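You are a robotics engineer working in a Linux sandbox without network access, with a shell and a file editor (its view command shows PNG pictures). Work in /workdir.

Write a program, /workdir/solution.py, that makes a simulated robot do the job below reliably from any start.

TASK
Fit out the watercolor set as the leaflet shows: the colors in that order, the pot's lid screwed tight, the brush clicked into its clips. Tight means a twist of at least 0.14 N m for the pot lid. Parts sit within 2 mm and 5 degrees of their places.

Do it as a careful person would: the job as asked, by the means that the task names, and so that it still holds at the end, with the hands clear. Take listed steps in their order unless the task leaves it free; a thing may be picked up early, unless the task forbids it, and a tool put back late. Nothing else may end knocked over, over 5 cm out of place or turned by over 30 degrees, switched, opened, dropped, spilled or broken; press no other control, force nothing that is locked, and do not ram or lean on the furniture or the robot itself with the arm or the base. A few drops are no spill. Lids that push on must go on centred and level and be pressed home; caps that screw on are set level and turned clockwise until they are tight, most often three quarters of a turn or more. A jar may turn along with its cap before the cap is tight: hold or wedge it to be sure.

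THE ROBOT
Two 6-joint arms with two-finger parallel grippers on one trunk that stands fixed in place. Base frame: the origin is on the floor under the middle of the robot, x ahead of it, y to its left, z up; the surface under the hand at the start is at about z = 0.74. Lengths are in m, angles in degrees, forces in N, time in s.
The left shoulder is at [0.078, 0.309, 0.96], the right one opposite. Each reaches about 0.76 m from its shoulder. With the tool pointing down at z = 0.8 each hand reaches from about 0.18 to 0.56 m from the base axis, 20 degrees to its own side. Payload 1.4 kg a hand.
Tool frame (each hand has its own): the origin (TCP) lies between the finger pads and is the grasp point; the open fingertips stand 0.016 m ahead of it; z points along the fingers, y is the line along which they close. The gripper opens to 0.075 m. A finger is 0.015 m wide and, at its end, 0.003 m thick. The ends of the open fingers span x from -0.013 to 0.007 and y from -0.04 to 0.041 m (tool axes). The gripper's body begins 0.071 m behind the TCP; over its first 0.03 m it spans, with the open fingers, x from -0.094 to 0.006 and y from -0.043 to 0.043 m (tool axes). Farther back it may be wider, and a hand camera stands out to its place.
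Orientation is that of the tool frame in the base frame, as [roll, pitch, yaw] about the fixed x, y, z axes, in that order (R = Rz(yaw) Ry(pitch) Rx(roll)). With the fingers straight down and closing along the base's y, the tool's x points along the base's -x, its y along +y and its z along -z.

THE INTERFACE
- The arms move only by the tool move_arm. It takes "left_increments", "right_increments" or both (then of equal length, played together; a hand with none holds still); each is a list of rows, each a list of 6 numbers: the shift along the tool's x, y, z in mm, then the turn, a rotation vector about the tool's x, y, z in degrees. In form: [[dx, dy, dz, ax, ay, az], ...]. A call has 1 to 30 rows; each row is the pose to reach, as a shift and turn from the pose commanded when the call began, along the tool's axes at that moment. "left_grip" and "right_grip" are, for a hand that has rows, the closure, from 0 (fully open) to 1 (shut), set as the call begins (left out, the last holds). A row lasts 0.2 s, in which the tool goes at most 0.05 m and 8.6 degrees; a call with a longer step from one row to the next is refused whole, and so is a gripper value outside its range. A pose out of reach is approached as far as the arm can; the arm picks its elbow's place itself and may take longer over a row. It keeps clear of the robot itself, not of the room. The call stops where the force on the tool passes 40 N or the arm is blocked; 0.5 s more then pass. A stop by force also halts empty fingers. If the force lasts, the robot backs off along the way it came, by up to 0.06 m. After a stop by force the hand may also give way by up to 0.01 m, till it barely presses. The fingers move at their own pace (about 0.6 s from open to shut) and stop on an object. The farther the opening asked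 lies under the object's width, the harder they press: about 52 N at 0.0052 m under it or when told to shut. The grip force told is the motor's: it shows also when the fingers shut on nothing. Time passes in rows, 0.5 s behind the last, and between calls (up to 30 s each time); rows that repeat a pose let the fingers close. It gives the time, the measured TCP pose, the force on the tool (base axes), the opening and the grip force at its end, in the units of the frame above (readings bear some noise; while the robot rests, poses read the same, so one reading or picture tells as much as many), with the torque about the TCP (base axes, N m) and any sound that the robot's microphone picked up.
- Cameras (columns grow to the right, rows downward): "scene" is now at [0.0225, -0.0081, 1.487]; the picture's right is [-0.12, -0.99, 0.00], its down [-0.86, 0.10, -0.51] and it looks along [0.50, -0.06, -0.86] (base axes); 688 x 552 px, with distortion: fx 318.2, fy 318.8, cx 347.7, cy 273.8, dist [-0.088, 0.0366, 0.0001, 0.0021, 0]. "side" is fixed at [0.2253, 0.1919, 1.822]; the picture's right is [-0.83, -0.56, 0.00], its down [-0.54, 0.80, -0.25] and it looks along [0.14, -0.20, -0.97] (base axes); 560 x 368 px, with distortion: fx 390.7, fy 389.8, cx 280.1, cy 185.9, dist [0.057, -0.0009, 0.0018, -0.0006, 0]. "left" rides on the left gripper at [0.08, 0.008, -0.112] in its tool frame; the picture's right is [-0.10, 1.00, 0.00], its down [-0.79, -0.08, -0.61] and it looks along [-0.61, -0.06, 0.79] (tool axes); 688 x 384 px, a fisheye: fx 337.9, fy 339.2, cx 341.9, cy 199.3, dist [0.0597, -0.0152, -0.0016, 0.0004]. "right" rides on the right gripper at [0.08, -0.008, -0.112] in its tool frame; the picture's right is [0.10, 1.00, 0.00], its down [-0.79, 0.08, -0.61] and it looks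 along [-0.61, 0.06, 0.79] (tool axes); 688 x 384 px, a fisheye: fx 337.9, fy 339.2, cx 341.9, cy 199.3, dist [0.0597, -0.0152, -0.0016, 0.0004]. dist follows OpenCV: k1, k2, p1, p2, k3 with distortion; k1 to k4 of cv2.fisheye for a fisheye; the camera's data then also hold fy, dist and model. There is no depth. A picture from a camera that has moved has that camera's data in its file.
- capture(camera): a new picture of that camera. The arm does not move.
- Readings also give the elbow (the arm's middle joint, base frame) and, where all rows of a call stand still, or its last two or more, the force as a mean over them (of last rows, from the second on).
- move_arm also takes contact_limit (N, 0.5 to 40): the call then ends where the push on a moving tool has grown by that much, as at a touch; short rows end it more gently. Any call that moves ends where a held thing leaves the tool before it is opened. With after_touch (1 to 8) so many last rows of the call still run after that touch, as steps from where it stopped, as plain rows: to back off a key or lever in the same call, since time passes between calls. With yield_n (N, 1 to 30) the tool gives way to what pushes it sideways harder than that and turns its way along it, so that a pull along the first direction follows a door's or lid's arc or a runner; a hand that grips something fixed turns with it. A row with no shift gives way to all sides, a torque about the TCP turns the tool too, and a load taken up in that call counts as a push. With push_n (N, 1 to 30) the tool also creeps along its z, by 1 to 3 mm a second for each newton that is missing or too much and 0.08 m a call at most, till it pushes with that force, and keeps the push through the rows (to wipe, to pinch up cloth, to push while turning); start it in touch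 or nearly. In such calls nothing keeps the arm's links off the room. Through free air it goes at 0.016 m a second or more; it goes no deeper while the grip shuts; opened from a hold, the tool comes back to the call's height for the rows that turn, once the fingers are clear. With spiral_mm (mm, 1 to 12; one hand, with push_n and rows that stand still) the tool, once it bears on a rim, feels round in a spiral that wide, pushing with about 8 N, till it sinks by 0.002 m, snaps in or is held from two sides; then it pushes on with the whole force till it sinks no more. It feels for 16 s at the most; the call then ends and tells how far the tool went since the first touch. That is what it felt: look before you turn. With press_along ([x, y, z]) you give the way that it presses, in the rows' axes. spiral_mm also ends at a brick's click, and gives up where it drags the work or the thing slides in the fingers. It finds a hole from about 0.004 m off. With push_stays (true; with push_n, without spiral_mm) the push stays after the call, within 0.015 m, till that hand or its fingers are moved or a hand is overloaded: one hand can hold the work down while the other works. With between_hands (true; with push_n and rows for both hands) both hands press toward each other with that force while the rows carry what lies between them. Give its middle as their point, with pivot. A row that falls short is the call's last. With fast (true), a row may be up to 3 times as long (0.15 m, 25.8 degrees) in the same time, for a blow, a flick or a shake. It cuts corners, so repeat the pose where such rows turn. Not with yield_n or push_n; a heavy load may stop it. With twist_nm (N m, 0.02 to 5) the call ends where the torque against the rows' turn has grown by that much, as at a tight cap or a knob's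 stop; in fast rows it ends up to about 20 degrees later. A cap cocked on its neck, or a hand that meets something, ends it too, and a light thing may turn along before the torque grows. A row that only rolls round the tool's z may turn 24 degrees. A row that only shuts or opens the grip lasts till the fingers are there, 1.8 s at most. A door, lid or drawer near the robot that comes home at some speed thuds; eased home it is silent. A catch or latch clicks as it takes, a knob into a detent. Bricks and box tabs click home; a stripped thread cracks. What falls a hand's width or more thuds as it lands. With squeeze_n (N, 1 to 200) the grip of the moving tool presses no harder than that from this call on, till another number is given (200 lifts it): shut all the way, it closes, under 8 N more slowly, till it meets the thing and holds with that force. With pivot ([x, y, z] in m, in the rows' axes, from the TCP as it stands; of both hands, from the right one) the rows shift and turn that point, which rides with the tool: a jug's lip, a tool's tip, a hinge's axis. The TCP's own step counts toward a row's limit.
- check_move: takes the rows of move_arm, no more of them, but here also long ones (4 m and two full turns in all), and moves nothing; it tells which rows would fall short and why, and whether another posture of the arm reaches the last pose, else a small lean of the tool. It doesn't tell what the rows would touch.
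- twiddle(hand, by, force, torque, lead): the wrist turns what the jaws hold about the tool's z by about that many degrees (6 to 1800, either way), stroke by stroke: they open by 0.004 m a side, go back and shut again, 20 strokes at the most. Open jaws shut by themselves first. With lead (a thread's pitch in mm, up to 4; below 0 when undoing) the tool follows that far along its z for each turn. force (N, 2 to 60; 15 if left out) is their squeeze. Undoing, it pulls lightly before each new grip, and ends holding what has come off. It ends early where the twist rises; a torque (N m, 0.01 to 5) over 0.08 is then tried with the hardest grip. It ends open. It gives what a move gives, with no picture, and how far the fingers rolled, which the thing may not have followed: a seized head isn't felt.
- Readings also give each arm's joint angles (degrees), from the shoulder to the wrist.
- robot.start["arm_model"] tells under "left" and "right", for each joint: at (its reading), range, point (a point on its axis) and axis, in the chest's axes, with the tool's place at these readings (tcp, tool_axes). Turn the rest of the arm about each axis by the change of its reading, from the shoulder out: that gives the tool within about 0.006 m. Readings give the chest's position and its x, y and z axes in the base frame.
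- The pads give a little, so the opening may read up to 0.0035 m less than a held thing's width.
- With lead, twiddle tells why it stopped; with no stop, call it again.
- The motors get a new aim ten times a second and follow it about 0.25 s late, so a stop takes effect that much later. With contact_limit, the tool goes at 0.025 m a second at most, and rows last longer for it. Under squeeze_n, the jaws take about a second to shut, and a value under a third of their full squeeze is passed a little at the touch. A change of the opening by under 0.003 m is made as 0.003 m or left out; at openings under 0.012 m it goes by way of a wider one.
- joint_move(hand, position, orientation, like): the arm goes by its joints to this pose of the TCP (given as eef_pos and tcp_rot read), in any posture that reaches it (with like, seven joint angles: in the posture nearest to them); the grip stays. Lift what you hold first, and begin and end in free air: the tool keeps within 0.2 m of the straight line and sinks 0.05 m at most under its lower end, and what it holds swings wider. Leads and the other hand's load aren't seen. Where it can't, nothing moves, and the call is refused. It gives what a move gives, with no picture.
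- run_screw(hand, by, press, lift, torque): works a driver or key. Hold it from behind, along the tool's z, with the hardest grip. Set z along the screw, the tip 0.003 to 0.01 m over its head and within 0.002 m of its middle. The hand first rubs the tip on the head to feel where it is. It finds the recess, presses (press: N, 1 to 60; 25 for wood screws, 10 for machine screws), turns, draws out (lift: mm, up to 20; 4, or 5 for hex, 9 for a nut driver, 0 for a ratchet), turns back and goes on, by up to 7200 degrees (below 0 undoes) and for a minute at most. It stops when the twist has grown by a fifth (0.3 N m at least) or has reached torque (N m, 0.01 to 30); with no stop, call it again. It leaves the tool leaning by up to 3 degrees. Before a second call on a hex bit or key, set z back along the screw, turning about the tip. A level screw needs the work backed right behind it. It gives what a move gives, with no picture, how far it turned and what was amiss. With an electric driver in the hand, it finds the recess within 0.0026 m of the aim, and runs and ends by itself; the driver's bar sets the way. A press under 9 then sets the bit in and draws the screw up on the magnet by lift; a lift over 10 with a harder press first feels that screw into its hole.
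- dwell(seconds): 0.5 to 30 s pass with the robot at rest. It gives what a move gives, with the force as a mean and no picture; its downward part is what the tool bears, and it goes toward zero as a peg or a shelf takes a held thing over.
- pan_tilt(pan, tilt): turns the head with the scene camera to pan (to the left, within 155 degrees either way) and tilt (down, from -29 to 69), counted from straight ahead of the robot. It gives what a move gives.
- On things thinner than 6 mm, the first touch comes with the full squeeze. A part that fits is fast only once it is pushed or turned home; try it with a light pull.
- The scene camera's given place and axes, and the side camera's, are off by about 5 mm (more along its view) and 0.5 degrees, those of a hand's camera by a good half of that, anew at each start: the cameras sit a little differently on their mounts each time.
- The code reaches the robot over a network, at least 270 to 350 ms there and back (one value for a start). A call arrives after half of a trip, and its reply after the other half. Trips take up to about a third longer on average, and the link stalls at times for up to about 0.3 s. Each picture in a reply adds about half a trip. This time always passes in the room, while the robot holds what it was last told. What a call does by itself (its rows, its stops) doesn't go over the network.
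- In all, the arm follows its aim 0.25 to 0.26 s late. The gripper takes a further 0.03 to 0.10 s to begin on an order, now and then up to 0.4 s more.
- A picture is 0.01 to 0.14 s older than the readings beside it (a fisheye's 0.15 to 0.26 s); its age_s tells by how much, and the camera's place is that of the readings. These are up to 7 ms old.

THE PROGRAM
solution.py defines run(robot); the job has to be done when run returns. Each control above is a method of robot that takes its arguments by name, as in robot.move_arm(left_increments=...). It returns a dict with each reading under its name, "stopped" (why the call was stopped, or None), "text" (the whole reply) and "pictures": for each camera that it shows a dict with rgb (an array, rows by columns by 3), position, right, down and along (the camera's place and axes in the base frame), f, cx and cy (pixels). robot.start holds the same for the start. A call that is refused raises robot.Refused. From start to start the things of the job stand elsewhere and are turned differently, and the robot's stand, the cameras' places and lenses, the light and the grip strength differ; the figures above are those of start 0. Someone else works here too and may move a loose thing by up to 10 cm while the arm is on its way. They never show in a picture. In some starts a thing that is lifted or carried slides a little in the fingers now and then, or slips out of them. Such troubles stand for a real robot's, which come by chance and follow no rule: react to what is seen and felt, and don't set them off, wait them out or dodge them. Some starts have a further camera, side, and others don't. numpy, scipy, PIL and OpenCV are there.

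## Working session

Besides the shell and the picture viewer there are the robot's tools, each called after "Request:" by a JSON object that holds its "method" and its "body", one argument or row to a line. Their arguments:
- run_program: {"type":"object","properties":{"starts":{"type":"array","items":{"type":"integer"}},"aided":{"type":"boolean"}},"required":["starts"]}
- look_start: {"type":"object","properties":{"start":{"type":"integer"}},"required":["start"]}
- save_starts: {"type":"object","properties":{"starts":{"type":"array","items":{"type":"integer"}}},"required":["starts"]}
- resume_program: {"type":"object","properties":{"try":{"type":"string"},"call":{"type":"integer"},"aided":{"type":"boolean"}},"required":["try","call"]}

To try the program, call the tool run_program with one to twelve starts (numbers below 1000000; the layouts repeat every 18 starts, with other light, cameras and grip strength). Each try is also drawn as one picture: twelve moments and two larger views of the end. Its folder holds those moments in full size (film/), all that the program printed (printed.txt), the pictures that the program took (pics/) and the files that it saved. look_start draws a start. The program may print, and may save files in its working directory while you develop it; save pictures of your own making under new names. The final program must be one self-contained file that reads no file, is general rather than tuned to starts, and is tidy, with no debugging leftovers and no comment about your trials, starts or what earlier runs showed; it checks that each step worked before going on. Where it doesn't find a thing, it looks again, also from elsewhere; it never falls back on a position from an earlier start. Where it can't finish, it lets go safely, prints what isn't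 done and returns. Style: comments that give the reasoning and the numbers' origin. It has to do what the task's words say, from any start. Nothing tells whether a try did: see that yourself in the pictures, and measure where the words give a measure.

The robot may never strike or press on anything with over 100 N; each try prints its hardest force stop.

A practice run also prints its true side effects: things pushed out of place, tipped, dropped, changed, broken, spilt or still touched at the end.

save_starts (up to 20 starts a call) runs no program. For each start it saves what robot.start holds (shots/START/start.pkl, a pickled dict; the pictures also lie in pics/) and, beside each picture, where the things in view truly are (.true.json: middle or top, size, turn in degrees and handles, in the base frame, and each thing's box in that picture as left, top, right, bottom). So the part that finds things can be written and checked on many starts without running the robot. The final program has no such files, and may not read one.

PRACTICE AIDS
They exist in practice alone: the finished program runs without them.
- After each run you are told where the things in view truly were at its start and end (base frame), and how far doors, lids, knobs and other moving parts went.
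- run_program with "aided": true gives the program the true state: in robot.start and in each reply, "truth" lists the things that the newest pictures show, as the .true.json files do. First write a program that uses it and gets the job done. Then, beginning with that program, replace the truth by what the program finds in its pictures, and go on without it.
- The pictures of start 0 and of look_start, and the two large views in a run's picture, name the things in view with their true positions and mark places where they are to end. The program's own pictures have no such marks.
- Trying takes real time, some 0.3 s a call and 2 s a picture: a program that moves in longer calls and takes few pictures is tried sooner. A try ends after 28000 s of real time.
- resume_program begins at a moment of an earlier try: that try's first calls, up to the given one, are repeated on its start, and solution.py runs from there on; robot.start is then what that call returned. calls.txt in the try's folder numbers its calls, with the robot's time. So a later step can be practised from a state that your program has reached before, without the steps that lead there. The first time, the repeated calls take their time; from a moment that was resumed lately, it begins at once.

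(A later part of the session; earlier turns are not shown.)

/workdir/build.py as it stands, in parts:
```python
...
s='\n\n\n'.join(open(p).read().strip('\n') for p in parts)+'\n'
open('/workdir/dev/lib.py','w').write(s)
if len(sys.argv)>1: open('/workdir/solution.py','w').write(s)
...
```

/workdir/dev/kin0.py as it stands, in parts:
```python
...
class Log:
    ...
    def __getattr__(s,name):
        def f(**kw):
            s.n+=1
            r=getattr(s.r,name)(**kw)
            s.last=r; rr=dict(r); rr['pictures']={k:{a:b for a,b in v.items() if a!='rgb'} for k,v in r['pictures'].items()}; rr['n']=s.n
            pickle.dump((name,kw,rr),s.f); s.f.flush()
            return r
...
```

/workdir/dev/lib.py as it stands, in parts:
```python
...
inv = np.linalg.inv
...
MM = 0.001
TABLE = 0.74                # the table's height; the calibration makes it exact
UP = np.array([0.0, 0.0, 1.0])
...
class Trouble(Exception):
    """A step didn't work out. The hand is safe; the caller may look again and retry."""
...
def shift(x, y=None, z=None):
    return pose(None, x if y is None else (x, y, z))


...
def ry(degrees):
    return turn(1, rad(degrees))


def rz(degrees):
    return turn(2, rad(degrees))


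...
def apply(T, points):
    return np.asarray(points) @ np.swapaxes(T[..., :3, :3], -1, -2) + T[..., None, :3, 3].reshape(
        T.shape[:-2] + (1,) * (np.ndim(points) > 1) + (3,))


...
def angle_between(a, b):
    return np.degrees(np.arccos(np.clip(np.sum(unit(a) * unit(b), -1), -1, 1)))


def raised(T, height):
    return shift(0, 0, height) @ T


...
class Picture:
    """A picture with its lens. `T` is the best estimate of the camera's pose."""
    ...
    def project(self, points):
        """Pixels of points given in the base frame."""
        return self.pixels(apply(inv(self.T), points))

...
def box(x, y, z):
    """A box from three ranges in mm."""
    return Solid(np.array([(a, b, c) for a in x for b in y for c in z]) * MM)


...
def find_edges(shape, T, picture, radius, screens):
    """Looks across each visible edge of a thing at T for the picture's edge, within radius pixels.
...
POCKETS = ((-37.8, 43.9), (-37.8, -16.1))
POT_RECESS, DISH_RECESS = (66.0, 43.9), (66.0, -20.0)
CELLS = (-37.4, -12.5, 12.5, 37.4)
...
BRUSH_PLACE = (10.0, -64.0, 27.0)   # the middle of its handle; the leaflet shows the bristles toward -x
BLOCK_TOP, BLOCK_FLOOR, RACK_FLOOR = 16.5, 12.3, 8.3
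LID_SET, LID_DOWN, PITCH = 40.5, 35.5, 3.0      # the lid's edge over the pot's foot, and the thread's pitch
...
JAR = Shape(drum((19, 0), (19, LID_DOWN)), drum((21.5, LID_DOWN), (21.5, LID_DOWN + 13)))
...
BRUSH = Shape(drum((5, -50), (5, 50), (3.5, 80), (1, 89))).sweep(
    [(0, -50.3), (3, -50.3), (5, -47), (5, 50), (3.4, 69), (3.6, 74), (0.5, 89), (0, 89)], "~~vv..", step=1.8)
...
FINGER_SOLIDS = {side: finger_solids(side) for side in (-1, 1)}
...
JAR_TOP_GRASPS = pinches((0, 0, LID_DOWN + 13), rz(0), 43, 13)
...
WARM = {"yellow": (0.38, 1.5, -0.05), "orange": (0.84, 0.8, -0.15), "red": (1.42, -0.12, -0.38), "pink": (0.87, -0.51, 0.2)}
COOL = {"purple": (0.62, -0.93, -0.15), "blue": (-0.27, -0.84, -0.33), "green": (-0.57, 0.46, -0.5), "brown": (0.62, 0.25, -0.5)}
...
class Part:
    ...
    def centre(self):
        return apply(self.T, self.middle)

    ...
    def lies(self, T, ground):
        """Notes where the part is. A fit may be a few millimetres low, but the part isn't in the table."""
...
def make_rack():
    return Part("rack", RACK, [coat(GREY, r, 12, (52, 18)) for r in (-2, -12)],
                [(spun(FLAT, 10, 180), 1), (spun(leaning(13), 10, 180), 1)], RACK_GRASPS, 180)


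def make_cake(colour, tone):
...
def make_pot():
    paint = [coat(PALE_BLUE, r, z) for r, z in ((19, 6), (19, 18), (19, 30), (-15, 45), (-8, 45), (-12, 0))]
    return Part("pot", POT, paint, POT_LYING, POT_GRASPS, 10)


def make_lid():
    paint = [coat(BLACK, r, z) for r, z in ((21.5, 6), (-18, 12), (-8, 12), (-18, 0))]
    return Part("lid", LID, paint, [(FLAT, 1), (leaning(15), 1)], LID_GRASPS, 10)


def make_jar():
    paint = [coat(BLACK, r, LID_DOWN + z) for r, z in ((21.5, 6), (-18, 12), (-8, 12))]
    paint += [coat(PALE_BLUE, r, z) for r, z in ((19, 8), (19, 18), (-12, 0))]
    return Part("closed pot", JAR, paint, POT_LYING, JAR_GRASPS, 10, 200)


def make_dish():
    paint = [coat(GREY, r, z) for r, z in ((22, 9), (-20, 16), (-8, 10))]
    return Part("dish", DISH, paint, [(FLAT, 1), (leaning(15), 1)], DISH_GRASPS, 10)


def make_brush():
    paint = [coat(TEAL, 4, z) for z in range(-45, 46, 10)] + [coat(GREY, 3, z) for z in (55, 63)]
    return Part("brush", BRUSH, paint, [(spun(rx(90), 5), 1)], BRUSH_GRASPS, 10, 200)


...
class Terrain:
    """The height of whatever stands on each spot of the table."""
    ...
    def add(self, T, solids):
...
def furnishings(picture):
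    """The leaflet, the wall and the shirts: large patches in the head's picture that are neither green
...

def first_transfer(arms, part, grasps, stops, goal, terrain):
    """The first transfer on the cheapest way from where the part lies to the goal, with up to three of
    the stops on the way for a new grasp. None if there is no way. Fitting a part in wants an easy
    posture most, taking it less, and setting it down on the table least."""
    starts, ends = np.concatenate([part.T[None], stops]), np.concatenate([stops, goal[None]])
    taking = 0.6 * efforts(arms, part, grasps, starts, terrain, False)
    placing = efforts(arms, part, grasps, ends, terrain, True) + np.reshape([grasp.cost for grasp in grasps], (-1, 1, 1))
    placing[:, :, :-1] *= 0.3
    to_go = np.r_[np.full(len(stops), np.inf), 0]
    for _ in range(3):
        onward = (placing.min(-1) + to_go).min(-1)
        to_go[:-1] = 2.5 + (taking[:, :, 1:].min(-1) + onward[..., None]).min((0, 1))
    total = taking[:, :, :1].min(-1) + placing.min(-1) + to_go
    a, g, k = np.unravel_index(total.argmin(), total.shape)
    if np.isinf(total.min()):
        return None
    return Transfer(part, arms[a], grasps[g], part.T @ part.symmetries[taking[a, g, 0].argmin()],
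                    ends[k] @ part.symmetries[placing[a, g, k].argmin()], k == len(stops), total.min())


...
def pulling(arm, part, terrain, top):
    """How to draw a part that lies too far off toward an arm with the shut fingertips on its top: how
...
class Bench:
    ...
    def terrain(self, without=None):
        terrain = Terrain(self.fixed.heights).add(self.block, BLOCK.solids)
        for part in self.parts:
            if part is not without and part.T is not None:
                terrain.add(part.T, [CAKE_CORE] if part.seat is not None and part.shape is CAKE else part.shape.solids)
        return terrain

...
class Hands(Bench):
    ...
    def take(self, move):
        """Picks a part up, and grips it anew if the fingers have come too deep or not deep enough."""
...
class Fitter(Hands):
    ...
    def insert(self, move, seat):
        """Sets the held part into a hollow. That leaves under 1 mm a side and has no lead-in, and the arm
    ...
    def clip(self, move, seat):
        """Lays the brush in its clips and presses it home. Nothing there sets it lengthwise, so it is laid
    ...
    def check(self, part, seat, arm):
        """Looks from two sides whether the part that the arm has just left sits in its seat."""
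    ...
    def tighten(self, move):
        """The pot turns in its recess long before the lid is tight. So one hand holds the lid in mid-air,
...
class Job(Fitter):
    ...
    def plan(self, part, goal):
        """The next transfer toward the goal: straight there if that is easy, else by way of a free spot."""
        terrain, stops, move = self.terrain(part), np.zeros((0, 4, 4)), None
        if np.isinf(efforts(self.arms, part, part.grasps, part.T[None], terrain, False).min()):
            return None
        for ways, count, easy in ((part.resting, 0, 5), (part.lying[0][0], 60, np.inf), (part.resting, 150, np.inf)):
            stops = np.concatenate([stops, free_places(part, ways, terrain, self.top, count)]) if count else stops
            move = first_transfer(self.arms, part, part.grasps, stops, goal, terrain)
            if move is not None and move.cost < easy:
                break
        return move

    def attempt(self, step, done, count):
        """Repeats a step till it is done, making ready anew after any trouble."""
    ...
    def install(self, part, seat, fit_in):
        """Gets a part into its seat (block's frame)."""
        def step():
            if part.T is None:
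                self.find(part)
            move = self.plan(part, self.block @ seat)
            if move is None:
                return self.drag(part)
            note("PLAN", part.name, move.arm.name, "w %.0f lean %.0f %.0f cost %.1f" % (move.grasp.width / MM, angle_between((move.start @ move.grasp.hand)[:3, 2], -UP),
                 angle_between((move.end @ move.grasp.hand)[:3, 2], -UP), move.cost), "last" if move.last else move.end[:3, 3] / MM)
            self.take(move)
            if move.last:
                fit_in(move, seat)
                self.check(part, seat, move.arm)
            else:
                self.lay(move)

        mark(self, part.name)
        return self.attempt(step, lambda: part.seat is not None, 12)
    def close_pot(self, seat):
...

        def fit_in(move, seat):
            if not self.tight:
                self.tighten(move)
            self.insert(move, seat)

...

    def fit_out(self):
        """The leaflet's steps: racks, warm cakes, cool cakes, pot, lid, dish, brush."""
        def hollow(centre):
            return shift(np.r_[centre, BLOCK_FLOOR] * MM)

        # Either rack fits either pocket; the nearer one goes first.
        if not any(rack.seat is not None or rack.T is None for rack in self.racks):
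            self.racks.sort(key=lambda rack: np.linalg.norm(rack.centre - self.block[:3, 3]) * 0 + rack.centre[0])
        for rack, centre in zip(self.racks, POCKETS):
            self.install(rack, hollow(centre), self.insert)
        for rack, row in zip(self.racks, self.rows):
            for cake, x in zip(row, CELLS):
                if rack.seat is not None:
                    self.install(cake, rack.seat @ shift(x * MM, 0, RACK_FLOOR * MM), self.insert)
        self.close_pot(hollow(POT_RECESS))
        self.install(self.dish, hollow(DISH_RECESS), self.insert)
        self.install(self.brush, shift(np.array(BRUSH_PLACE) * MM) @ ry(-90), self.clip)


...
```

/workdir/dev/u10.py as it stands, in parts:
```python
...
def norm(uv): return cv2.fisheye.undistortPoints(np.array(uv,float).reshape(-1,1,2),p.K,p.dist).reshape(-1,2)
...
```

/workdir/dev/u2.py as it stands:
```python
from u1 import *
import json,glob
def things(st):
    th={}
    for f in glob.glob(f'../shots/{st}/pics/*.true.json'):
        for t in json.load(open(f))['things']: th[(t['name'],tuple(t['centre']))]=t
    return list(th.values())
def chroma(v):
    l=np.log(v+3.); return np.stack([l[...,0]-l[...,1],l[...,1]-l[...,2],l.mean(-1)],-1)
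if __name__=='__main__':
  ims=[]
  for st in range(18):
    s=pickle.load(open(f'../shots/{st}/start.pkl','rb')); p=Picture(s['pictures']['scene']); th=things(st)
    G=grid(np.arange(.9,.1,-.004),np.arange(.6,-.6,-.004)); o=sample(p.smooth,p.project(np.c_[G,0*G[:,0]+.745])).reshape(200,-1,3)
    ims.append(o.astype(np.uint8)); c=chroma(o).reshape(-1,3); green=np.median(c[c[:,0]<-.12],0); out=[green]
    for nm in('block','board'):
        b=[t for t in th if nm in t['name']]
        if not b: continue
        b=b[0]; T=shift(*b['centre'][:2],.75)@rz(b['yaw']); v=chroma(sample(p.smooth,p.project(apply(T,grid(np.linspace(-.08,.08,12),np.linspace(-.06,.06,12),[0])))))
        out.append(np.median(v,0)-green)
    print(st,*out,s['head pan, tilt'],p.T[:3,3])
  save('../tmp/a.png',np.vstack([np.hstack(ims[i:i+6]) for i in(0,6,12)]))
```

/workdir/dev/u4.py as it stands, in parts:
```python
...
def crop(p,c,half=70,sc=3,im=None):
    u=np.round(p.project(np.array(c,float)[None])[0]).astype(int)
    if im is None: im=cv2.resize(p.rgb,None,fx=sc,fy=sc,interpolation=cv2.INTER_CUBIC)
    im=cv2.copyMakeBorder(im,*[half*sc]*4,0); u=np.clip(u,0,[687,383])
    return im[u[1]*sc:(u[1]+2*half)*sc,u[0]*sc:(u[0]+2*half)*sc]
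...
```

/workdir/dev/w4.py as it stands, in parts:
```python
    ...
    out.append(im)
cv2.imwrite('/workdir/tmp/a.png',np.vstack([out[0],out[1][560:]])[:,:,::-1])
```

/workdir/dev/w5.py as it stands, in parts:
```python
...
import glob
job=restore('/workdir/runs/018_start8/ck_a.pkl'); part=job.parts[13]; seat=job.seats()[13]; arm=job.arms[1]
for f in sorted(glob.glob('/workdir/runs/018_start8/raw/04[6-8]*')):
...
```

```bash
cd /workdir; df -h . | tail -1; python - <<'E'
f='/workdir/src/pB_job.py'
s=open(f).read()
i=s.index('        def fit_in(move, seat):'); j=s.index('    def fit_out(self):')
s=s[:i]+'''        def step():
            if self.install(jar, seat, self.insert):
                mark(self, "tighten")
                move = first_transfer(self.arms, jar, JAR_TOP_GRASPS, NO_STOPS, jar.T, self.terrain(jar))
                if move is None:
                    raise Trouble("no hand can lift the pot by its lid")
                self.take(move)
                self.tighten(move)
                self.insert(move, seat)
                self.check(jar, seat, move.arm)

        if jar in self.parts:
            self.attempt(step, lambda: self.tight, 4)
            self.install(jar, seat, self.insert)

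'''+s[j:]
s=s.replace("np.zeros((0, 4, 4)), None","NO_STOPS, None")
open(f,'w').write(s)
f='/workdir/src/p7b_plan.py'
s=open(f).read()
s=s.replace("def first_transfer(","NO_STOPS = np.zeros((0, 4, 4))\n\n\ndef first_transfer(")
open(f,'w').write(s)
E
cat > dev/dbg.py <<'E'
"""development harness: logging, overlays, checkpoints"""
import lib, pickle, cv2, numpy as np, time, os, gzip, traceback
from lib import *
from kin0 import Log
np.set_printoptions(precision=1,suppress=True,linewidth=220)
F=[None]; R=[None]; T0=time.time()
def note(*w):
    if F[0] is None: F[0]=open('notes.txt','a')
    print('[%d]'%(R[0].n if R[0] else 0),*w,file=F[0],flush=True)
NAMES={id(getattr(lib,n)):n for n in('BLOCK','RACK','CAKE','POT','LID','DISH','BRUSH','JAR')}
for n in ('BLOCK','RACK','CAKE','POT','LID','DISH','BRUSH','JAR'):
    lib.__dict__.update({'_S%s%d'%(n,k):s for k,s in enumerate(getattr(lib,n).solids)}); NAMES.update({id(s):'_S%s%d'%(n,k) for k,s in enumerate(getattr(lib,n).solids)})
for k,v in FINGER_SOLIDS.items():
    for i,s in enumerate(v): lib.__dict__['_F%d%d'%(k,i)]=s; NAMES[id(s)]='_F%d%d'%(k,i)
def _get(p): 
    d={k:v for k,v in p.__dict__.items() if k not in('smooth','grain','open_view')}; return d
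def _set(p,d): p.__dict__.update(d); p.smooth=cv2.GaussianBlur(p.rgb.astype(np.float32),(0,0),.6)
Picture.__getstate__=_get; Picture.__setstate__=_set
Picture.__copy__=lambda p:(lambda q:(q.__dict__.update(p.__dict__),q)[1])(Picture.__new__(Picture))
Terrain.__getstate__=lambda t:dict(heights=t.heights,grown={})
class P(pickle.Pickler):
    def persistent_id(s,o):
        if isinstance(o,Log): return 'robot'
        return NAMES.get(id(o))
class Un(pickle.Unpickler):
    def persistent_load(s,k): return R[0] if k=='robot' else getattr(lib,k)
def dump(o,f):
    with gzip.open(f,'wb',1) as h: P(h).dump(o)
def load(f): return Un(gzip.open(f,'rb')).load()
def draw(p,items,k=2):
    im=cv2.resize(p.rgb,None,fx=k,fy=k,interpolation=cv2.INTER_CUBIC); im=np.clip(255*(im/255.)**.75,0,255).astype(np.uint8)
    for it,col in zip(items,((255,0,255),(0,255,255),(255,255,0),(255,0,0))):
        pts=find_edges(it[0],it[1],p,2,it[2] if len(it)>2 else ())[0]
        for u in p.project(apply(it[1],pts)) if len(pts) else []:
            cv2.circle(im,tuple(np.round(((u+.5)*k-.5)*16).astype(int).tolist()),12,col,-1,cv2.LINE_AA,4)
    return im
def show(tag,p,*items):
    os.makedirs('raw',exist_ok=True); dump((p,items,R[0].last.get('truth')),'raw/%04d_%s.pkl'%(R[0].n,tag))
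def wrap(robot):
    R[0]=Log(robot); return R[0]
def mark(job,name):
    dump((R[0].n,job),'ck_%04d.pkl'%R[0].n); note('MARK',name,'real %.0f'%(time.time()-T0),'clock',CLOCK[0])
CLOCK=[0]
def restore(path):
    n,job=load(path)
    if R[0]: R[0].n=n
    new=Job.__new__(Job); fresh={p.name:p for p in [make_rack(),make_pot(),make_lid(),make_jar(),make_dish(),make_brush()]+[make_cake(*c) for c in {**WARM,**COOL}.items()]}
    for old in set(job.parts+[job.pot,job.lid,job.jar]):
        for k,v in fresh[old.name].__dict__.items():
            if k not in('T','seat','last_seen') and not k.startswith('state_') or k not in old.__dict__: setattr(old,k,v)
    return job
KEY={'rack':'pan rack','cake':'watercolor cake','pot':'water pot','lid':'pot lid','dish':'mixing dish','brush':'travel brush'}
def truth(job,part,seat):
    """nearest true thing of that kind, in the true block frame"""
    tr=R[0].last.get('truth')
    if not tr: return
    b=[t for t in tr if 'block' in t['name']]
    if not b: return
    b=b[0]; B=shift(*b['centre'][:2],.74)@rz(b['yaw']); want=apply(seat,part.middle if part.shape is not JAR else (0,0,.023))
    if part.shape is BRUSH: want=np.array([-.010,-.064,.028])
    c=[(apply(inv(B),np.array(t['centre']))-want,t) for t in tr if KEY[part.name.split()[-1]]==t['name']]
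    if c:
        d,t=min(c,key=lambda e:np.linalg.norm(e[0])); note('TRUE',part.name,d*1e3,'tilt',t['tilt'],'yaw',round((t['yaw']-b['yaw']+90)%180-90,1),t['foot_top_z'])
lib.note=note; lib.show=show; lib.truth=truth; lib.mark=mark
def tr(*names):
    for t in R[0].last.get('truth') or []:
        if any(n in t['name'] for n in names) and 'board' not in t['name']: note('   T',t['name'],t['centre'],'yaw',t['yaw'],'tilt',t['tilt'],t['foot_top_z'],{k:v for k,v in t.items() if k not in('name','centre','yaw','tilt','foot_top_z','box','size')} or '')
def extra(reply):
    return [l for l in reply['text'].split('\n') if not l.startswith(('left_','right_','clock','chest','head','right joints','left joints'))]
def guarded(f):
    try: f()
    except Exception: note('CRASH',traceback.format_exc())
    note('END real %.0f'%(time.time()-T0))
E
sed -i 's/s.last=r; rr=dict(r)/s.last=r; s.clock=r.get("clock",getattr(s,"__dict__").get("clock")); rr=dict(r)/' dev/kin0.py
sed -i "s/'clock',CLOCK\[0\])/'clock',R[0].__dict__.get('clock'))/; /^CLOCK=/d" dev/dbg.py
cat > dev/ov.py <<'E'
import sys,cv2,glob,numpy as np
sys.path.insert(0,'/workdir/dev')
from dbg import *
# ov.py run cols scale [x0,y0,x1,y1 (in picture px) | full] n...
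d=glob.glob('/workdir/runs/'+sys.argv[1]+'*')[0]; cols=int(sys.argv[2]); sc=float(sys.argv[3]); crop=None; ims=[]; bare=False
for n in sys.argv[4:]:
    if ',' in n: crop=list(map(int,n.split(','))); continue
    if n=='full': crop=None; continue
    if n=='bare': bare=True; continue
    if '_start' in n: d=glob.glob('/workdir/runs/'+n)[0]; continue
    for f in sorted(glob.glob(d+'/raw/%04d_*'%int(n))):
        p,items,_=load(f); im=draw(p,[] if bare else items,sc)[:,:,::-1].copy()
        if crop: im=im[int(crop[1]*sc):int(crop[3]*sc),int(crop[0]*sc):int(crop[2]*sc)].copy()
        cv2.putText(im,f.split('/')[-1][:-4],(4,18),0,.6,(0,0,255),2); ims.append(im)
H=max(i.shape[0] for i in ims);W=max(i.shape[1] for i in ims)
ims=[cv2.copyMakeBorder(i,0,H-i.shape[0],0,W-i.shape[1],0) for i in ims]
while len(ims)%cols: ims.append(ims[0]*0)
cv2.imwrite('/workdir/tmp/a.png',np.vstack([np.hstack(ims[i:i+cols]) for i in range(0,len(ims),cols)]))
E
cat > dev/x1.py <<'E'
# offline planning with truth
from u2 import things
import sys,time,pickle
from lib import *
import lib
np.set_printoptions(precision=2,suppress=True,linewidth=200)
class FakeRobot:
    def __init__(s,start): s.start=start
def build(st):
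    s=pickle.load(open(f'../shots/{st}/start.pkl','rb')); th=things(st); job=Job(FakeRobot(s))
    b=[t for t in th if 'block' in t['name']][0]; job.block=shift(*b['centre'][:2],.74)@rz(b['yaw'])
    job.fixed=furnishings(Picture(s['pictures']['scene'])); job.fixed.heights[Terrain.XS<.72]=TABLE
    for t in th:
        if 'board' in t['name']: job.fixed.add(shift(*t['centre'][:2],.74)@rz(t['yaw']),[box((-t['size'][0]*500,t['size'][0]*500),(-t['size'][1]*500,t['size'][1]*500),(0,8))])
    X,Y=np.meshgrid(Terrain.XS,Terrain.YS,indexing='ij'); job.top=(X>b['centre'][0]-.2)&(X<.85)&(abs(Y)<.45)
    key={'rack':'pan rack','cake':'watercolor cake','pot':'water pot','lid':'pot lid','dish':'mixing dish','brush':'travel brush'}
    for p in job.parts:
        t=[t for t in th if t['name']==key[p.name.split()[-1]]][0]; th.remove(t)
        R=rz(t['yaw'])@(ry(90) if p.name=='brush' or t['tilt']>60 else np.eye(4))
        T=shift(*t['centre'])@R@shift(-p.middle)
        p.lies(T,job.fixed)
    return job
def seats(job):
    H=lambda c: shift(np.r_[c,BLOCK_FLOOR]*MM)
    job.racks.sort(key=lambda r:r.centre[0])
    out=[(r,H(c)) for r,c in zip(job.racks,POCKETS)]
    out+=[(c,H(p)@shift(x*MM,0,RACK_FLOOR*MM)) for row,p in zip(job.rows,POCKETS) for c,x in zip(row,CELLS)]
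    return out+[(job.pot,H(POT_RECESS)),(job.lid,raised(H(POT_RECESS),LID_SET*MM)),(job.dish,H(DISH_RECESS)),(job.brush,shift(np.array(BRUSH_PLACE)*MM)@ry(-90))]
if __name__=='__main__':
  for st in map(int,sys.argv[1:]):
    job=build(st); out=[]; t0=time.time()
    for p,seat in seats(job):
        w=p.name[:4]+':'
        for k in range(5):
            m=job.plan(p,job.block@seat)
            if m is None:
                ways=[(pulling(a,p,job.terrain(p),job.top),a) for a in job.arms]; ways=[(*x,a) for x,a in ways if x]
                if not ways: w+='FAIL%s'%p.centre[:2]; break
                d,h,pull,a=min(ways,key=lambda x:x[0]); w+='DRAG(%s %.0f>%.2f)'%(a.name[0],np.linalg.norm(pull)*1e3,d); p.lies(shift(pull)@p.T,job.fixed); continue
            w+='%s%.0f/%.0f'%(m.arm.name[0].upper(),m.grasp.width*1e3,angle_between((m.end@m.grasp.hand)[:3,2],-UP))
            if m.last: w+='(%.0f)'%m.cost; break
            w+='>'; p.lies(m.end,job.fixed)
        p.T,p.seat=job.block@seat,seat; out.append(w)
    print(st,' '.join(out),'%.0fs'%(time.time()-t0),flush=True)
E
python build.py; cd dev; export OMP_NUM_THREADS=1; (timeout 560 python x1.py 0 1 2 3 4 5 6 7 8 > ../tmp/o1 2>&1 &) ; timeout 560 python x1.py 9 10 11 12 13 14 15 16 17 > ../tmp/o2 2>&1; sleep 10; cat ../tmp/o1 ../tmp/o2
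```

```text
/dev/vda        252G  4.6G   77G   6% /
2230 lines
0 rack:L38/0>R38/0(0) rack:L53/30>R38/0(0) yell:R30/24(2) oran:L30/0>R30/0(0) red :R30/36(4) pink:R30/0(0) purp:R30/36(4) blue:R19/30>R30/8(0) gree:L30/36(4) brow:L30/30(3) pot:R38/30(2) lid:R43/41(5) dish:R48/0(0) brus:R10/0(0) 20s
1 rack:L38/20>R53/36(7) rack:DRAG(l 130>0.62)L38/41>R38/20(1) yell:R19/45(9) oran:R19/36(7) red :L30/0>R19/30(6) pink:R19/30(6) purp:R19/49>R30/20(2) blue:R30/41(5) gree:L30/0>R30/20(1) brow:R30/10(0) pot:R38/30(1) lid:R43/30(3) dish:R48/10(0) brus:R10/0(0) 27s
2 rack:L38/0>R38/30(1) rack:R38/41>R38/16(1) yell:L30/0>R30/30(1) oran:R30/30(2) red :R30/41(5) pink:R30/36(4) purp:R30/41(5) blue:R30/16(1) gree:L30/36(4) brow:L30/52>R30/8(0) pot:R38/10(0) lid:R43/30(1) dish:R48/10(0) brus:R10/0(0) 19s
3 rack:L38/16(1) rack:L38/24(2) yell:L30/24(2) oran:L30/41(5) red :L30/16(1) pink:R30/8(0) purp:R30/0(0) blue:R30/0(0) gree:L19/10>R30/0(0) brow:R30/0(0) pot:R38/30(1) lid:R43/20(0) dish:R48/8(0) brus:R10/10(0) 12s
4 rack:L38/8(0) rack:L38/24(2) yell:R30/16(1) oran:R30/8(0) red :L30/8(0) pink:R30/0(0) purp:L30/30(3) blue:L30/24(2) gree:L30/24(2) brow:L30/30(3) pot:R38/49(4) lid:R43/0(0) dish:R48/0(0) brus:R10/0(0) 10s
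5 rack:L38/24(2) rack:L53/41>L38/8(0) yell:L30/30(3) oran:L30/24(2) red :L30/24(2) pink:L30/16(1) purp:L30/16(2) blue:L30/16(1) gree:L30/8(0) brow:L30/0(0) pot:R38/30(3) lid:R43/45(6) dish:R48/0(0) brus:R10/13(1) 14s
6 rack:L38/16(1) rack:L38/24(2) yell:L30/8(0) oran:L30/16(1) red :L30/16(1) pink:L30/24(2) purp:R30/0(0) blue:L19/30>R30/0(0) gree:L30/24(2) brow:L30/0>L30/52>R30/8(0) pot:R38/30(3) lid:R43/30(4) dish:R48/20(1) brus:R10/8(0) 19s
9 rack:R38/30(3) rack:L38/36(4) yell:L30/0>R30/36(4) oran:R30/30(3) red :L30/0>R30/30(3) pink:L30/41(5) purp:L30/41(5) blue:L19/45>L30/36(4) gree:L30/30(3) brow:L30/36(4) pot:R38/45(4) lid:R43/20(0) dish:R48/10(0) brus:L10/30(4) 18s
10 rack:L53/36(7) rack:L38/20(1) yell:L19/30(5) oran:L19/30(7) red :L19/36(7) pink:R19/36(7) purp:L30/10(0) blue:L30/20(0) gree:L30/36(4) brow:R30/30(3) pot:R38/20(2) lid:R43/30(2) dish:R48/0(0) brus:R10/10(0) 16s
11 rack:L38/0(0) rack:L38/0(0) yell:L30/0(0) oran:L30/10(0) red :L30/0(0) pink:R30/10(1) purp:L30/0(0) blue:L30/0(0) gree:L30/0(0) brow:L19/10(4) pot:L38/0(0) lid:R43/0(0) dish:R48/10(0) brus:R10/0(0) 10s
12 rack:L38/8(2) rack:L38/36(4) yell:L30/8(0) oran:L30/16(1) red :L30/16(1) pink:DRAG(l 100>0.62)L19/36>R30/16(1) purp:DRAG(r 100>0.63)R30/36(4) blue:R30/0(0) gree:L30/45>R30/8(0) brow:L30/41(5) pot:R38/20(1) lid:R43/30(2) dish:R48/20(0) brus:R10/8(0) 17s
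13 rack:L53/36(7) rack:FAIL[0.73 0.03] yell:L19/30(5) oran:L19/36(7) red :L19/36(7) pink:L19/41(8) purp:L30/10(0) blue:L30/20(0) gree:L30/36(4) brow:L30/20(2) pot:R38/45(6) lid:R43/36(4) dish:R48/24(2) brus:R10/13(1) 19s
14 rack:L38/16(1) rack:L53/36>R38/0(0) yell:L30/8(0) oran:L30/16(1) red :L30/24(2) pink:R30/10(0) purp:R30/0(0) blue:L30/0(0) gree:L30/8(0) brow:L30/16(1) pot:R38/42(3) lid:R43/0(0) dish:R48/10(0) brus:R10/0(0) 13s
15 rack:L38/36(4) rack:R38/41(5) yell:R30/16(1) oran:L19/36>R30/8(1) red :R30/36(4) pink:R30/36(4) purp:R30/0(0) blue:L30/16(1) gree:L30/24(2) brow:R30/0(0) pot:R38/0(0) lid:R43/0(0) dish:R48/10(0) brus:R10/0(0) 13s
16 rack:R38/36(4) rack:L53/41>R38/0(0) yell:R30/16(1) oran:R30/0(0) red :R30/42(3) pink:R30/0(0) purp:R30/0(0) blue:L30/36(4) gree:L30/41(5) brow:L30/0>R30/0(0) pot:R38/49(4) lid:R43/8(0) dish:R48/8(0) brus:R10/0(0) 15s
17 rack:L38/0(0) rack:L38/16(1) yell:L30/0(0) oran:L30/0(0) red :L30/0(0) pink:L30/8(0) purp:L30/10(0) blue:L30/10(0) gree:L30/30(1) brow:L30/20(0) pot:R38/10(0) lid:R43/10(0) dish:R48/0(0) brus:R10/0(0) 10s
```

```bash
cd /workdir; cat ../workdir/tmp/o1 | tail -2; cat > dev/full.py <<'E'
import sys; sys.path.insert(0,'/workdir/dev')
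from dbg import *
def run(robot):
    guarded(lambda: lib.run(wrap(robot)))
E
cp dev/full.py solution.py
```

```text
6 rack:L38/16(1) rack:L38/24(2) yell:L30/8(0) oran:L30/16(1) red :L30/16(1) pink:L30/24(2) purp:R30/0(0) blue:L19/30>R30/0(0) gree:L30/24(2) brow:L30/0>L30/52>R30/8(0) pot:R38/30(3) lid:R43/30(4) dish:R48/20(1) brus:R10/8(0) 19s
7 rack:L38/0>R38/20(1) rack:L38/45(6) yell:R30/41(5) oran:R30/41(5) red :L30/0>R30/20(1) pink:R30/20(1) purp:L30/0>L30/52(5) blue:R30/36(5) gree:L30/0>R30/8(0) brow:L19/24>R30/8(0) pot:R38/10(0) lid:R43/16(1) dish:R48/10(0) brus:R10/0(0) 26s
```

Request:
{"method": "run_program", "body": {
  "starts": [3,8,11,14,17,5],
  "aided": true
}}

```text
start 3: the program ran to its end; ended at 182 s after 83 calls; force stops 0; side effects: pal rack0 is still touched; picture: runs/020_start3/film.png
truly, at the start (base frame, m): paint set block middle [0.461, -0.051, 0.755], turned 102.0 degrees; pan rack middle [0.468, 0.209, 0.754], turned 93.0 degrees; pan rack middle [0.587, 0.284, 0.753], turned 167.0 degrees; watercolor cake middle [0.409, 0.179, 0.755], turned -92.0 degrees; watercolor cake middle [0.645, 0.104, 0.747], turned 122.0 degrees; watercolor cake middle [0.411, 0.262, 0.755], turned 163.0 degrees; watercolor cake middle [0.264, 0.158, 0.747], turned -133.0 degrees; watercolor cake middle [0.314, 0.042, 0.747], turned -175.0 degrees; watercolor cake middle [0.312, -0.031, 0.747], turned 90.0 degrees; watercolor cake middle [0.418, 0.334, 0.747], turned 135.0 degrees; watercolor cake middle [0.32, -0.14, 0.747], turned -140.0 degrees; water pot middle [0.619, -0.183, 0.763], turned -123.0 degrees; mixing dish middle [0.435, -0.326, 0.757], turned 178.0 degrees; pot lid middle [0.298, -0.393, 0.746], turned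 -165.0 degrees; travel brush middle [0.375, -0.285, 0.761], turned -90.0 degrees; pan board middle [0.442, 0.206, 0.744], turned -89.0 degrees
truly, at the end (base frame, m): paint set block middle [0.461, -0.051, 0.755], turned 102.0 degrees; pan rack middle [0.468, 0.209, 0.766], turned 93.0 degrees; pan rack middle [0.587, 0.284, 0.753], turned 167.0 degrees; watercolor cake middle [0.409, 0.179, 0.755], turned -92.0 degrees; watercolor cake middle [0.645, 0.104, 0.747], turned 122.0 degrees; watercolor cake middle [0.411, 0.262, 0.755], turned 163.0 degrees; watercolor cake middle [0.264, 0.158, 0.747], turned -133.0 degrees; watercolor cake middle [0.314, 0.042, 0.747], turned -175.0 degrees; watercolor cake middle [0.312, -0.031, 0.747], turned 90.0 degrees; watercolor cake middle [0.418, 0.334, 0.747], turned 135.0 degrees; watercolor cake middle [0.32, -0.14, 0.747], turned -140.0 degrees; water pot middle [0.619, -0.183, 0.763], turned -123.0 degrees; mixing dish middle [0.435, -0.326, 0.757], turned 178.0 degrees; pot lid middle [0.298, -0.393, 0.746], turned -165.0 degrees; travel brush middle [0.375, -0.285, 0.761], turned -90.0 degrees; pan board middle [0.442, 0.206, 0.744], turned -89.0 degrees

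start 8: the program ran to its end; ended at 166 s after 81 calls; force stops 0; side effects: pal rack0 is still touched; picture: runs/020_start8/film.png
truly, at the start (base frame, m): paint set block middle [0.432, -0.013, 0.755], turned -97.0 degrees; pan rack middle [0.44, 0.253, 0.754], turned -90.0 degrees; pan rack middle [0.566, -0.163, 0.746], turned -1.0 degrees; watercolor cake middle [0.392, 0.227, 0.755], turned -175.0 degrees; watercolor cake middle [0.623, 0.168, 0.747], turned 50.0 degrees; watercolor cake middle [0.366, 0.279, 0.755], turned -87.0 degrees; watercolor cake middle [0.229, 0.232, 0.747], turned 68.0 degrees; watercolor cake middle [0.235, -0.108, 0.747], turned -132.0 degrees; watercolor cake middle [0.292, -0.014, 0.747], turned -108.0 degrees; watercolor cake middle [0.393, 0.359, 0.755], turned 6.0 degrees; watercolor cake middle [0.307, 0.237, 0.755], turned -176.0 degrees; water pot middle [0.579, -0.265, 0.763], turned -91.0 degrees; mixing dish middle [0.351, -0.242, 0.757], turned -143.0 degrees; pot lid middle [0.532, -0.393, 0.746], turned -3.0 degrees; travel brush middle [0.3, -0.273, 0.761], turned -87.0 degrees; pan board middle [0.4, 0.253, 0.744], turned -90.0 degrees
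truly, at the end (base frame, m): paint set block middle [0.432, -0.013, 0.755], turned -97.0 degrees; pan rack middle [0.438, 0.253, 0.766], turned -90.0 degrees; pan rack middle [0.566, -0.163, 0.746], turned -1.0 degrees; watercolor cake middle [0.392, 0.227, 0.755], turned -175.0 degrees; watercolor cake middle [0.623, 0.168, 0.747], turned 50.0 degrees; watercolor cake middle [0.366, 0.279, 0.755], turned -87.0 degrees; watercolor cake middle [0.229, 0.232, 0.747], turned 68.0 degrees; watercolor cake middle [0.235, -0.108, 0.747], turned -132.0 degrees; watercolor cake middle [0.292, -0.014, 0.747], turned -108.0 degrees; watercolor cake middle [0.393, 0.359, 0.755], turned 6.0 degrees; watercolor cake middle [0.307, 0.237, 0.755], turned -176.0 degrees; water pot middle [0.579, -0.265, 0.763], turned -91.0 degrees; mixing dish middle [0.351, -0.242, 0.757], turned -143.0 degrees; pot lid middle [0.532, -0.393, 0.746], turned -3.0 degrees; travel brush middle [0.3, -0.273, 0.761], turned -87.0 degrees; pan board middle [0.4, 0.253, 0.744], turned -90.0 degrees

start 11: the program ran to its end; ended at 196 s after 81 calls; force stops 0; side effects: pal rack1 is still touched; picture: runs/020_start11/film.png
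truly, at the start (base frame, m): paint set block middle [0.37, -0.006, 0.755], turned -78.0 degrees; pan rack middle [0.38, 0.286, 0.754], turned 77.0 degrees; pan rack middle [0.345, 0.159, 0.754], turned 175.0 degrees; watercolor cake middle [0.316, 0.227, 0.755], turned -93.0 degrees; watercolor cake middle [0.254, 0.408, 0.747], turned -27.0 degrees; watercolor cake middle [0.316, 0.279, 0.755], turned -87.0 degrees; watercolor cake middle [0.22, 0.072, 0.747], turned -50.0 degrees; watercolor cake middle [0.534, 0.2, 0.747], turned -104.0 degrees; watercolor cake middle [0.242, 0.303, 0.755], turned 53.0 degrees; watercolor cake middle [0.319, 0.368, 0.753], turned -172.0 degrees; watercolor cake middle [0.204, -0.059, 0.747], turned 108.0 degrees; water pot middle [0.526, 0.122, 0.763], turned 97.0 degrees; mixing dish middle [0.331, -0.214, 0.757], turned -85.0 degrees; pot lid middle [0.435, -0.35, 0.754], turned -27.0 degrees; travel brush middle [0.282, -0.266, 0.761], turned -82.0 degrees; pan board middle [0.35, 0.253, 0.744], turned -90.0 degrees
truly, at the end (base frame, m): paint set block middle [0.37, -0.006, 0.755], turned -78.0 degrees; pan rack middle [0.38, 0.286, 0.754], turned 77.0 degrees; pan rack middle [0.343, 0.159, 0.767], turned 174.0 degrees; watercolor cake middle [0.316, 0.227, 0.755], turned -93.0 degrees; watercolor cake middle [0.254, 0.408, 0.747], turned -27.0 degrees; watercolor cake middle [0.316, 0.279, 0.755], turned -87.0 degrees; watercolor cake middle [0.22, 0.072, 0.747], turned -50.0 degrees; watercolor cake middle [0.534, 0.2, 0.747], turned -104.0 degrees; watercolor cake middle [0.242, 0.303, 0.755], turned 53.0 degrees; watercolor cake middle [0.319, 0.368, 0.753], turned -172.0 degrees; watercolor cake middle [0.204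, -0.059, 0.747], turned 108.0 degrees; water pot middle [0.526, 0.122, 0.763], turned 97.0 degrees; mixing dish middle [0.331, -0.214, 0.757], turned -85.0 degrees; pot lid middle [0.435, -0.35, 0.754], turned -27.0 degrees; travel brush middle [0.282, -0.266, 0.761], turned -82.0 degrees; pan board middle [0.35, 0.253, 0.744], turned -90.0 degrees

start 14: the program ran to its end; ended at 180 s after 82 calls; force stops 0; side effects: pal rack0 is still touched; picture: runs/020_start14/film.png
truly, at the start (base frame, m): paint set block middle [0.448, -0.058, 0.755], turned -85.0 degrees; pan rack middle [0.443, 0.194, 0.754], turned -88.0 degrees; pan rack middle [0.594, -0.005, 0.746], turned 89.0 degrees; watercolor cake middle [0.393, 0.171, 0.755], turned 79.0 degrees; watercolor cake middle [0.514, 0.31, 0.754], turned 4.0 degrees; watercolor cake middle [0.368, 0.218, 0.755], turned -85.0 degrees; watercolor cake middle [0.228, 0.189, 0.747], turned -38.0 degrees; watercolor cake middle [0.237, -0.157, 0.747], turned -69.0 degrees; watercolor cake middle [0.28, 0.219, 0.755], turned 22.0 degrees; watercolor cake middle [0.39, 0.29, 0.755], turned 149.0 degrees; watercolor cake middle [0.511, 0.19, 0.755], turned 1.0 degrees; water pot middle [0.668, -0.288, 0.763], turned -67.0 degrees; mixing dish middle [0.363, -0.284, 0.757], turned 167.0 degrees; pot lid middle [0.572, -0.237, 0.746], turned -71.0 degrees; travel brush middle [0.311, -0.319, 0.761], turned -77.0 degrees; brush and pot board middle [0.387, -0.312, 0.751], turned -77.0 degrees
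truly, at the end (base frame, m): paint set block middle [0.448, -0.058, 0.755], turned -85.0 degrees; pan rack middle [0.441, 0.195, 0.765], turned -89.0 degrees; pan rack middle [0.594, -0.005, 0.746], turned 89.0 degrees; watercolor cake middle [0.393, 0.171, 0.755], turned 79.0 degrees; watercolor cake middle [0.514, 0.31, 0.754], turned 4.0 degrees; watercolor cake middle [0.368, 0.218, 0.755], turned -85.0 degrees; watercolor cake middle [0.228, 0.189, 0.747], turned -38.0 degrees; watercolor cake middle [0.237, -0.157, 0.747], turned -69.0 degrees; watercolor cake middle [0.28, 0.219, 0.755], turned 22.0 degrees; watercolor cake middle [0.39, 0.29, 0.755], turned 149.0 degrees; watercolor cake middle [0.511, 0.19, 0.755], turned 1.0 degrees; water pot middle [0.668, -0.288, 0.763], turned -67.0 degrees; mixing dish middle [0.363, -0.284, 0.757], turned 167.0 degrees; pot lid middle [0.572, -0.237, 0.746], turned -71.0 degrees; travel brush middle [0.311, -0.319, 0.761], turned -77.0 degrees; pan board middle [0.403, 0.193, 0.744], turned -88.0 degrees

start 17: the program ran to its end; ended at 174 s after 83 calls; force stops 0; side effects: pal rack0 is still touched; picture: runs/020_start17/film.png
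truly, at the start (base frame, m): paint set block middle [0.409, -0.101, 0.755], turned 15.0 degrees; pan rack middle [0.44, 0.153, 0.754], turned -90.0 degrees; pan rack middle [0.558, 0.163, 0.752], turned -4.0 degrees; watercolor cake middle [0.366, 0.127, 0.755], turned -93.0 degrees; watercolor cake middle [0.53, 0.252, 0.755], turned -177.0 degrees; watercolor cake middle [0.366, 0.179, 0.755], turned -87.0 degrees; watercolor cake middle [0.525, 0.093, 0.755], turned -50.0 degrees; watercolor cake middle [0.228, -0.05, 0.747], turned 20.0 degrees; watercolor cake middle [0.247, 0.126, 0.747], turned 177.0 degrees; watercolor cake middle [0.416, 0.278, 0.747], turned 74.0 degrees; watercolor cake middle [0.309, 0.305, 0.747], turned -129.0 degrees; water pot middle [0.607, -0.221, 0.763], turned 94.0 degrees; mixing dish middle [0.409, -0.318, 0.757], turned 41.0 degrees; pot lid middle [0.554, -0.443, 0.746], turned 150.0 degrees; travel brush middle [0.303, -0.36, 0.761], turned -80.0 degrees; pan board middle [0.4, 0.153, 0.744], turned -90.0 degrees
truly, at the end (base frame, m): paint set block middle [0.409, -0.101, 0.755], turned 15.0 degrees; pan rack middle [0.438, 0.153, 0.765], turned -90.0 degrees; pan rack middle [0.558, 0.163, 0.752], turned -4.0 degrees; watercolor cake middle [0.366, 0.127, 0.755], turned -93.0 degrees; watercolor cake middle [0.53, 0.252, 0.755], turned -177.0 degrees; watercolor cake middle [0.366, 0.179, 0.755], turned -87.0 degrees; watercolor cake middle [0.525, 0.093, 0.755], turned -50.0 degrees; watercolor cake middle [0.228, -0.05, 0.747], turned 20.0 degrees; watercolor cake middle [0.247, 0.126, 0.747], turned 177.0 degrees; watercolor cake middle [0.416, 0.278, 0.747], turned 74.0 degrees; watercolor cake middle [0.309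, 0.305, 0.747], turned -129.0 degrees; water pot middle [0.607, -0.221, 0.763], turned 94.0 degrees; mixing dish middle [0.409, -0.318, 0.757], turned 41.0 degrees; pot lid middle [0.554, -0.443, 0.746], turned 150.0 degrees; travel brush middle [0.303, -0.36, 0.761], turned -80.0 degrees; pan board middle [0.4, 0.153, 0.744], turned -90.0 degrees

start 5: the program ran to its end; ended at 10 s after 6 calls; force stops 0; side effects: none; picture: runs/020_start5/film.png
truly, at the start (base frame, m): paint set block middle [0.448, -0.007, 0.755], turned -176.0 degrees; pan rack middle [0.49, 0.253, 0.754], turned -90.0 degrees; pan rack middle [0.628, 0.024, 0.746], turned 96.0 degrees; watercolor cake middle [0.43, 0.213, 0.755], turned 70.0 degrees; watercolor cake middle [0.477, 0.133, 0.752], turned -16.0 degrees; watercolor cake middle [0.422, 0.29, 0.755], turned -16.0 degrees; watercolor cake middle [0.554, 0.279, 0.755], turned -79.0 degrees; watercolor cake middle [0.546, 0.368, 0.753], turned -162.0 degrees; watercolor cake middle [0.563, 0.147, 0.755], turned 140.0 degrees; watercolor cake middle [0.465, 0.358, 0.755], turned 159.0 degrees; watercolor cake middle [0.284, 0.209, 0.747], turned -18.0 degrees; water pot middle [0.637, -0.113, 0.763], turned 171.0 degrees; mixing dish middle [0.422, -0.301, 0.757], turned 53.0 degrees; pot lid middle [0.726, -0.241, 0.746], turned 120.0 degrees; travel brush middle [0.351, -0.24, 0.761], turned -88.0 degrees; yellow t-shirt middle [0.472, -0.523, 0.762], its own corners (two of the hem, then the upper outer ends) [[0.421, -0.53, 0.745], [0.44, -0.521, 0.742], [0.51, -0.58, 0.741], [0.388, -0.445, 0.741]], the middle of its top edge [0.52, -0.479, 0.742], 22% lying open
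truly, at the end (base frame, m): paint set block middle [0.448, -0.007, 0.755], turned -176.0 degrees; pan rack middle [0.49, 0.253, 0.754], turned -90.0 degrees; pan rack middle [0.628, 0.024, 0.746], turned 96.0 degrees; watercolor cake middle [0.43, 0.213, 0.755], turned 70.0 degrees; watercolor cake middle [0.477, 0.133, 0.752], turned -16.0 degrees; watercolor cake middle [0.422, 0.29, 0.755], turned -16.0 degrees; watercolor cake middle [0.554, 0.279, 0.755], turned -79.0 degrees; watercolor cake middle [0.546, 0.368, 0.753], turned -162.0 degrees; watercolor cake middle [0.563, 0.147, 0.755], turned 140.0 degrees; watercolor cake middle [0.465, 0.358, 0.755], turned 159.0 degrees; watercolor cake middle [0.284, 0.209, 0.747], turned -18.0 degrees; water pot middle [0.637, -0.113, 0.763], turned 171.0 degrees; mixing dish middle [0.422, -0.301, 0.757], turned 53.0 degrees; pot lid middle [0.726, -0.241, 0.746], turned 120.0 degrees; travel brush middle [0.351, -0.24, 0.761], turned -88.0 degrees; pan board middle [0.45, 0.253, 0.744], turned -90.0 degrees
```

```bash
cd /workdir; cat runs/020_start3/notes.txt; tail -12 runs/020_start5/notes.txt; grep -h locate runs/020_start11/notes.txt; tail -3 runs/020_start{8,11,14,17}/notes.txt
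```

```text
[21] calibrated left 8 [1.4 0.8 0.7 0.6 0.8 1.3 0.8 1.6]
[54] calibrated right 8 [1.  0.6 1.3 0.9 1.5 0.9 1.1 0.5]
[68] locate rack 0.7471495829239377 [597.1 288.  743. ]
[68] locate rack 0.6335752808398925 [479.1 213.  745.8]
[68] locate yellow cake 0.5835636715868792 [419.  182.3 747.3]
[68] locate orange cake 0.7577271540474291 [656.4 107.5 738.1]
[68] locate red cake 0.5894362740085843 [419.8 266.  747.3]
[68] locate pink cake 0.7596221853848255 [272.8 162.  741. ]
[68] locate purple cake 0.7310040256367248 [325.6  44.2 739.7]
[68] locate blue cake 0.6773941960520969 [322.6 -29.3 739.9]
[68] locate green cake 0.5475339042358404 [427.2 338.3 737.4]
[68] locate brown cake 0.6019232012433798 [ 331.9 -139.2  740.7]
[68] locate pot 0.6742257336597911 [ 630.2 -180.5  738.2]
[68] locate lid 0.7597539544795827 [ 311.1 -393.1  737.1]
[68] locate dish 0.633939329135186 [ 448.3 -324.1  745.9]
[68] locate brush 0.4950843216420616 [ 386.6 -302.3  753.3]
[68] MARK rack real 225 clock 135.1
[68] PLAN rack left w 38 lean 16 16 cost 0.8 last
[76] inspect rack merit 0.65 0.75 [-0.4  0.7 -0.9  0.   0.   0.1] foot 747.2
[77] settle [-2.2  1.3 -0.9]
[78] settle [-0.8  1.4 -2. ]
[79] settle [ 0.3  0.2 -0.2]
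[81] closed 37.6 of 38 [ 0.1 -0.3 -0.5 -0.2  0.1  0.2]
[82] in hand 0.66 0.62 [-0.2  0.1  0.2  0.4  0.4 -0.2]
[82] bite off -0.7 [-0.   0.4  0.7]
[83] CRASH Traceback (most recent call last):
  File "/workdir/dev/dbg.py", line 70, in guarded
    try: f()
         ~^^
  File "solution.py", line 4, in <lambda>
    guarded(lambda: lib.run(wrap(robot)))
                    ~~~~~~~^^^^^^^^^^^^^
  File "/workdir/dev/lib.py", line 2228, in run
    job.fit_out()
    ~~~~~~~~~~~^^
  File "/workdir/dev/lib.py", line 2215, in fit_out
    self.install(rack, hollow(centre), self.insert)
    ~~~~~~~~~~~~^^^^^^^^^^^^^^^^^^^^^^^^^^^^^^^^^^^
  File "/workdir/dev/lib.py", line 2176, in install
    return self.attempt(step, lambda: part.seat is not None, 12)
           ~~~~~~~~~~~~^^^^^^^^^^^^^^^^^^^^^^^^^^^^^^^^^^^^^^^^^
  File "/workdir/dev/lib.py", line 2153, in attempt
    step()
    ~~~~^^
  File "/workdir/dev/lib.py", line 2170, in step
    fit_in(move, seat)
    ~~~~~~^^^^^^^^^^^^
  File "/workdir/dev/lib.py", line 1898, in insert
    sides = [(1, 1), (1, -1)] + [(-1, 1), (-1, -1)] * (move.grasp.loose > move.grasp.width + 3 * MM)
                                ~~~~~~~~~~~~~~~~~~~~^~~~~~~~~~~~~~~~~~~~~~~~~~~~~~~~~~~~~~~~~~~~~~~~
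TypeError: can't multiply sequence by non-int of type 'numpy.bool'

[83] END real 274
    own = self.calibrate(arm)
  File "/workdir/dev/lib.py", line 1657, in calibrate
    self.travel(arm, poses[i], terrain, opening=0.075)
    ~~~~~~~~~~~^^^^^^^^^^^^^^^^^^^^^^^^^^^^^^^^^^^^^^^
  File "/workdir/dev/lib.py", line 1542, in travel
    arm.swing(route(arm, goal, terrain, load), **options)
              ~~~~~^^^^^^^^^^^^^^^^^^^^^^^^^^
  File "/workdir/dev/lib.py", line 1372, in route
    raise Trouble("the %s arm has no way there" % arm.name)
lib.Trouble: the left arm has no way there

[6] END real 15
[69] locate rack 0.6629247384254661 [384.6 293.4 745.7]
[69] locate rack 0.63736003509056 [347.8 167.2 747.1]
[69] locate yellow cake 0.4442490941913993 [317.8 234.5 747.1]
[69] locate orange cake 0.5513347365835528 [256.1 416.5 738.2]
[69] locate red cake 0.6089441444170153 [317.5 287.5 747.5]
[69] locate pink cake 0.6360230190007665 [221.2  80.  739.6]
[69] locate purple cake 0.7418606417230823 [536.8 207.1 738.6]
[69] locate blue cake 0.618048998468326 [244.1 311.2 746. ]
[69] locate green cake 0.67355145246782 [322.2 374.3 744.8]
[69] locate brown cake 0.32920649802901536 [ 272.2 -204.1  748.3]
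[69] locate pot 0.7252159464028299 [529.1 129.2 738.8]
[69] locate lid 0.7235064548408697 [ 435.6 -344.   748. ]
[69] locate dish 0.5345657865022903 [ 331.8 -207.2  746.9]
[69] locate brush 0.6828267537401799 [ 283.8 -280.4  758.9]
[69] locate yellow cake 0.4442490941913993 [317.8 234.5 747.1]
[69] locate brown cake 0.14422176977650222 [315.4 235.4 759.5]
[69] locate yellow cake 0.4442490941913993 [317.8 234.5 747.1]
[69] locate brown cake 0.3365615542762632 [353.  283.  756.6]tail: option used in invalid context -- 3
```

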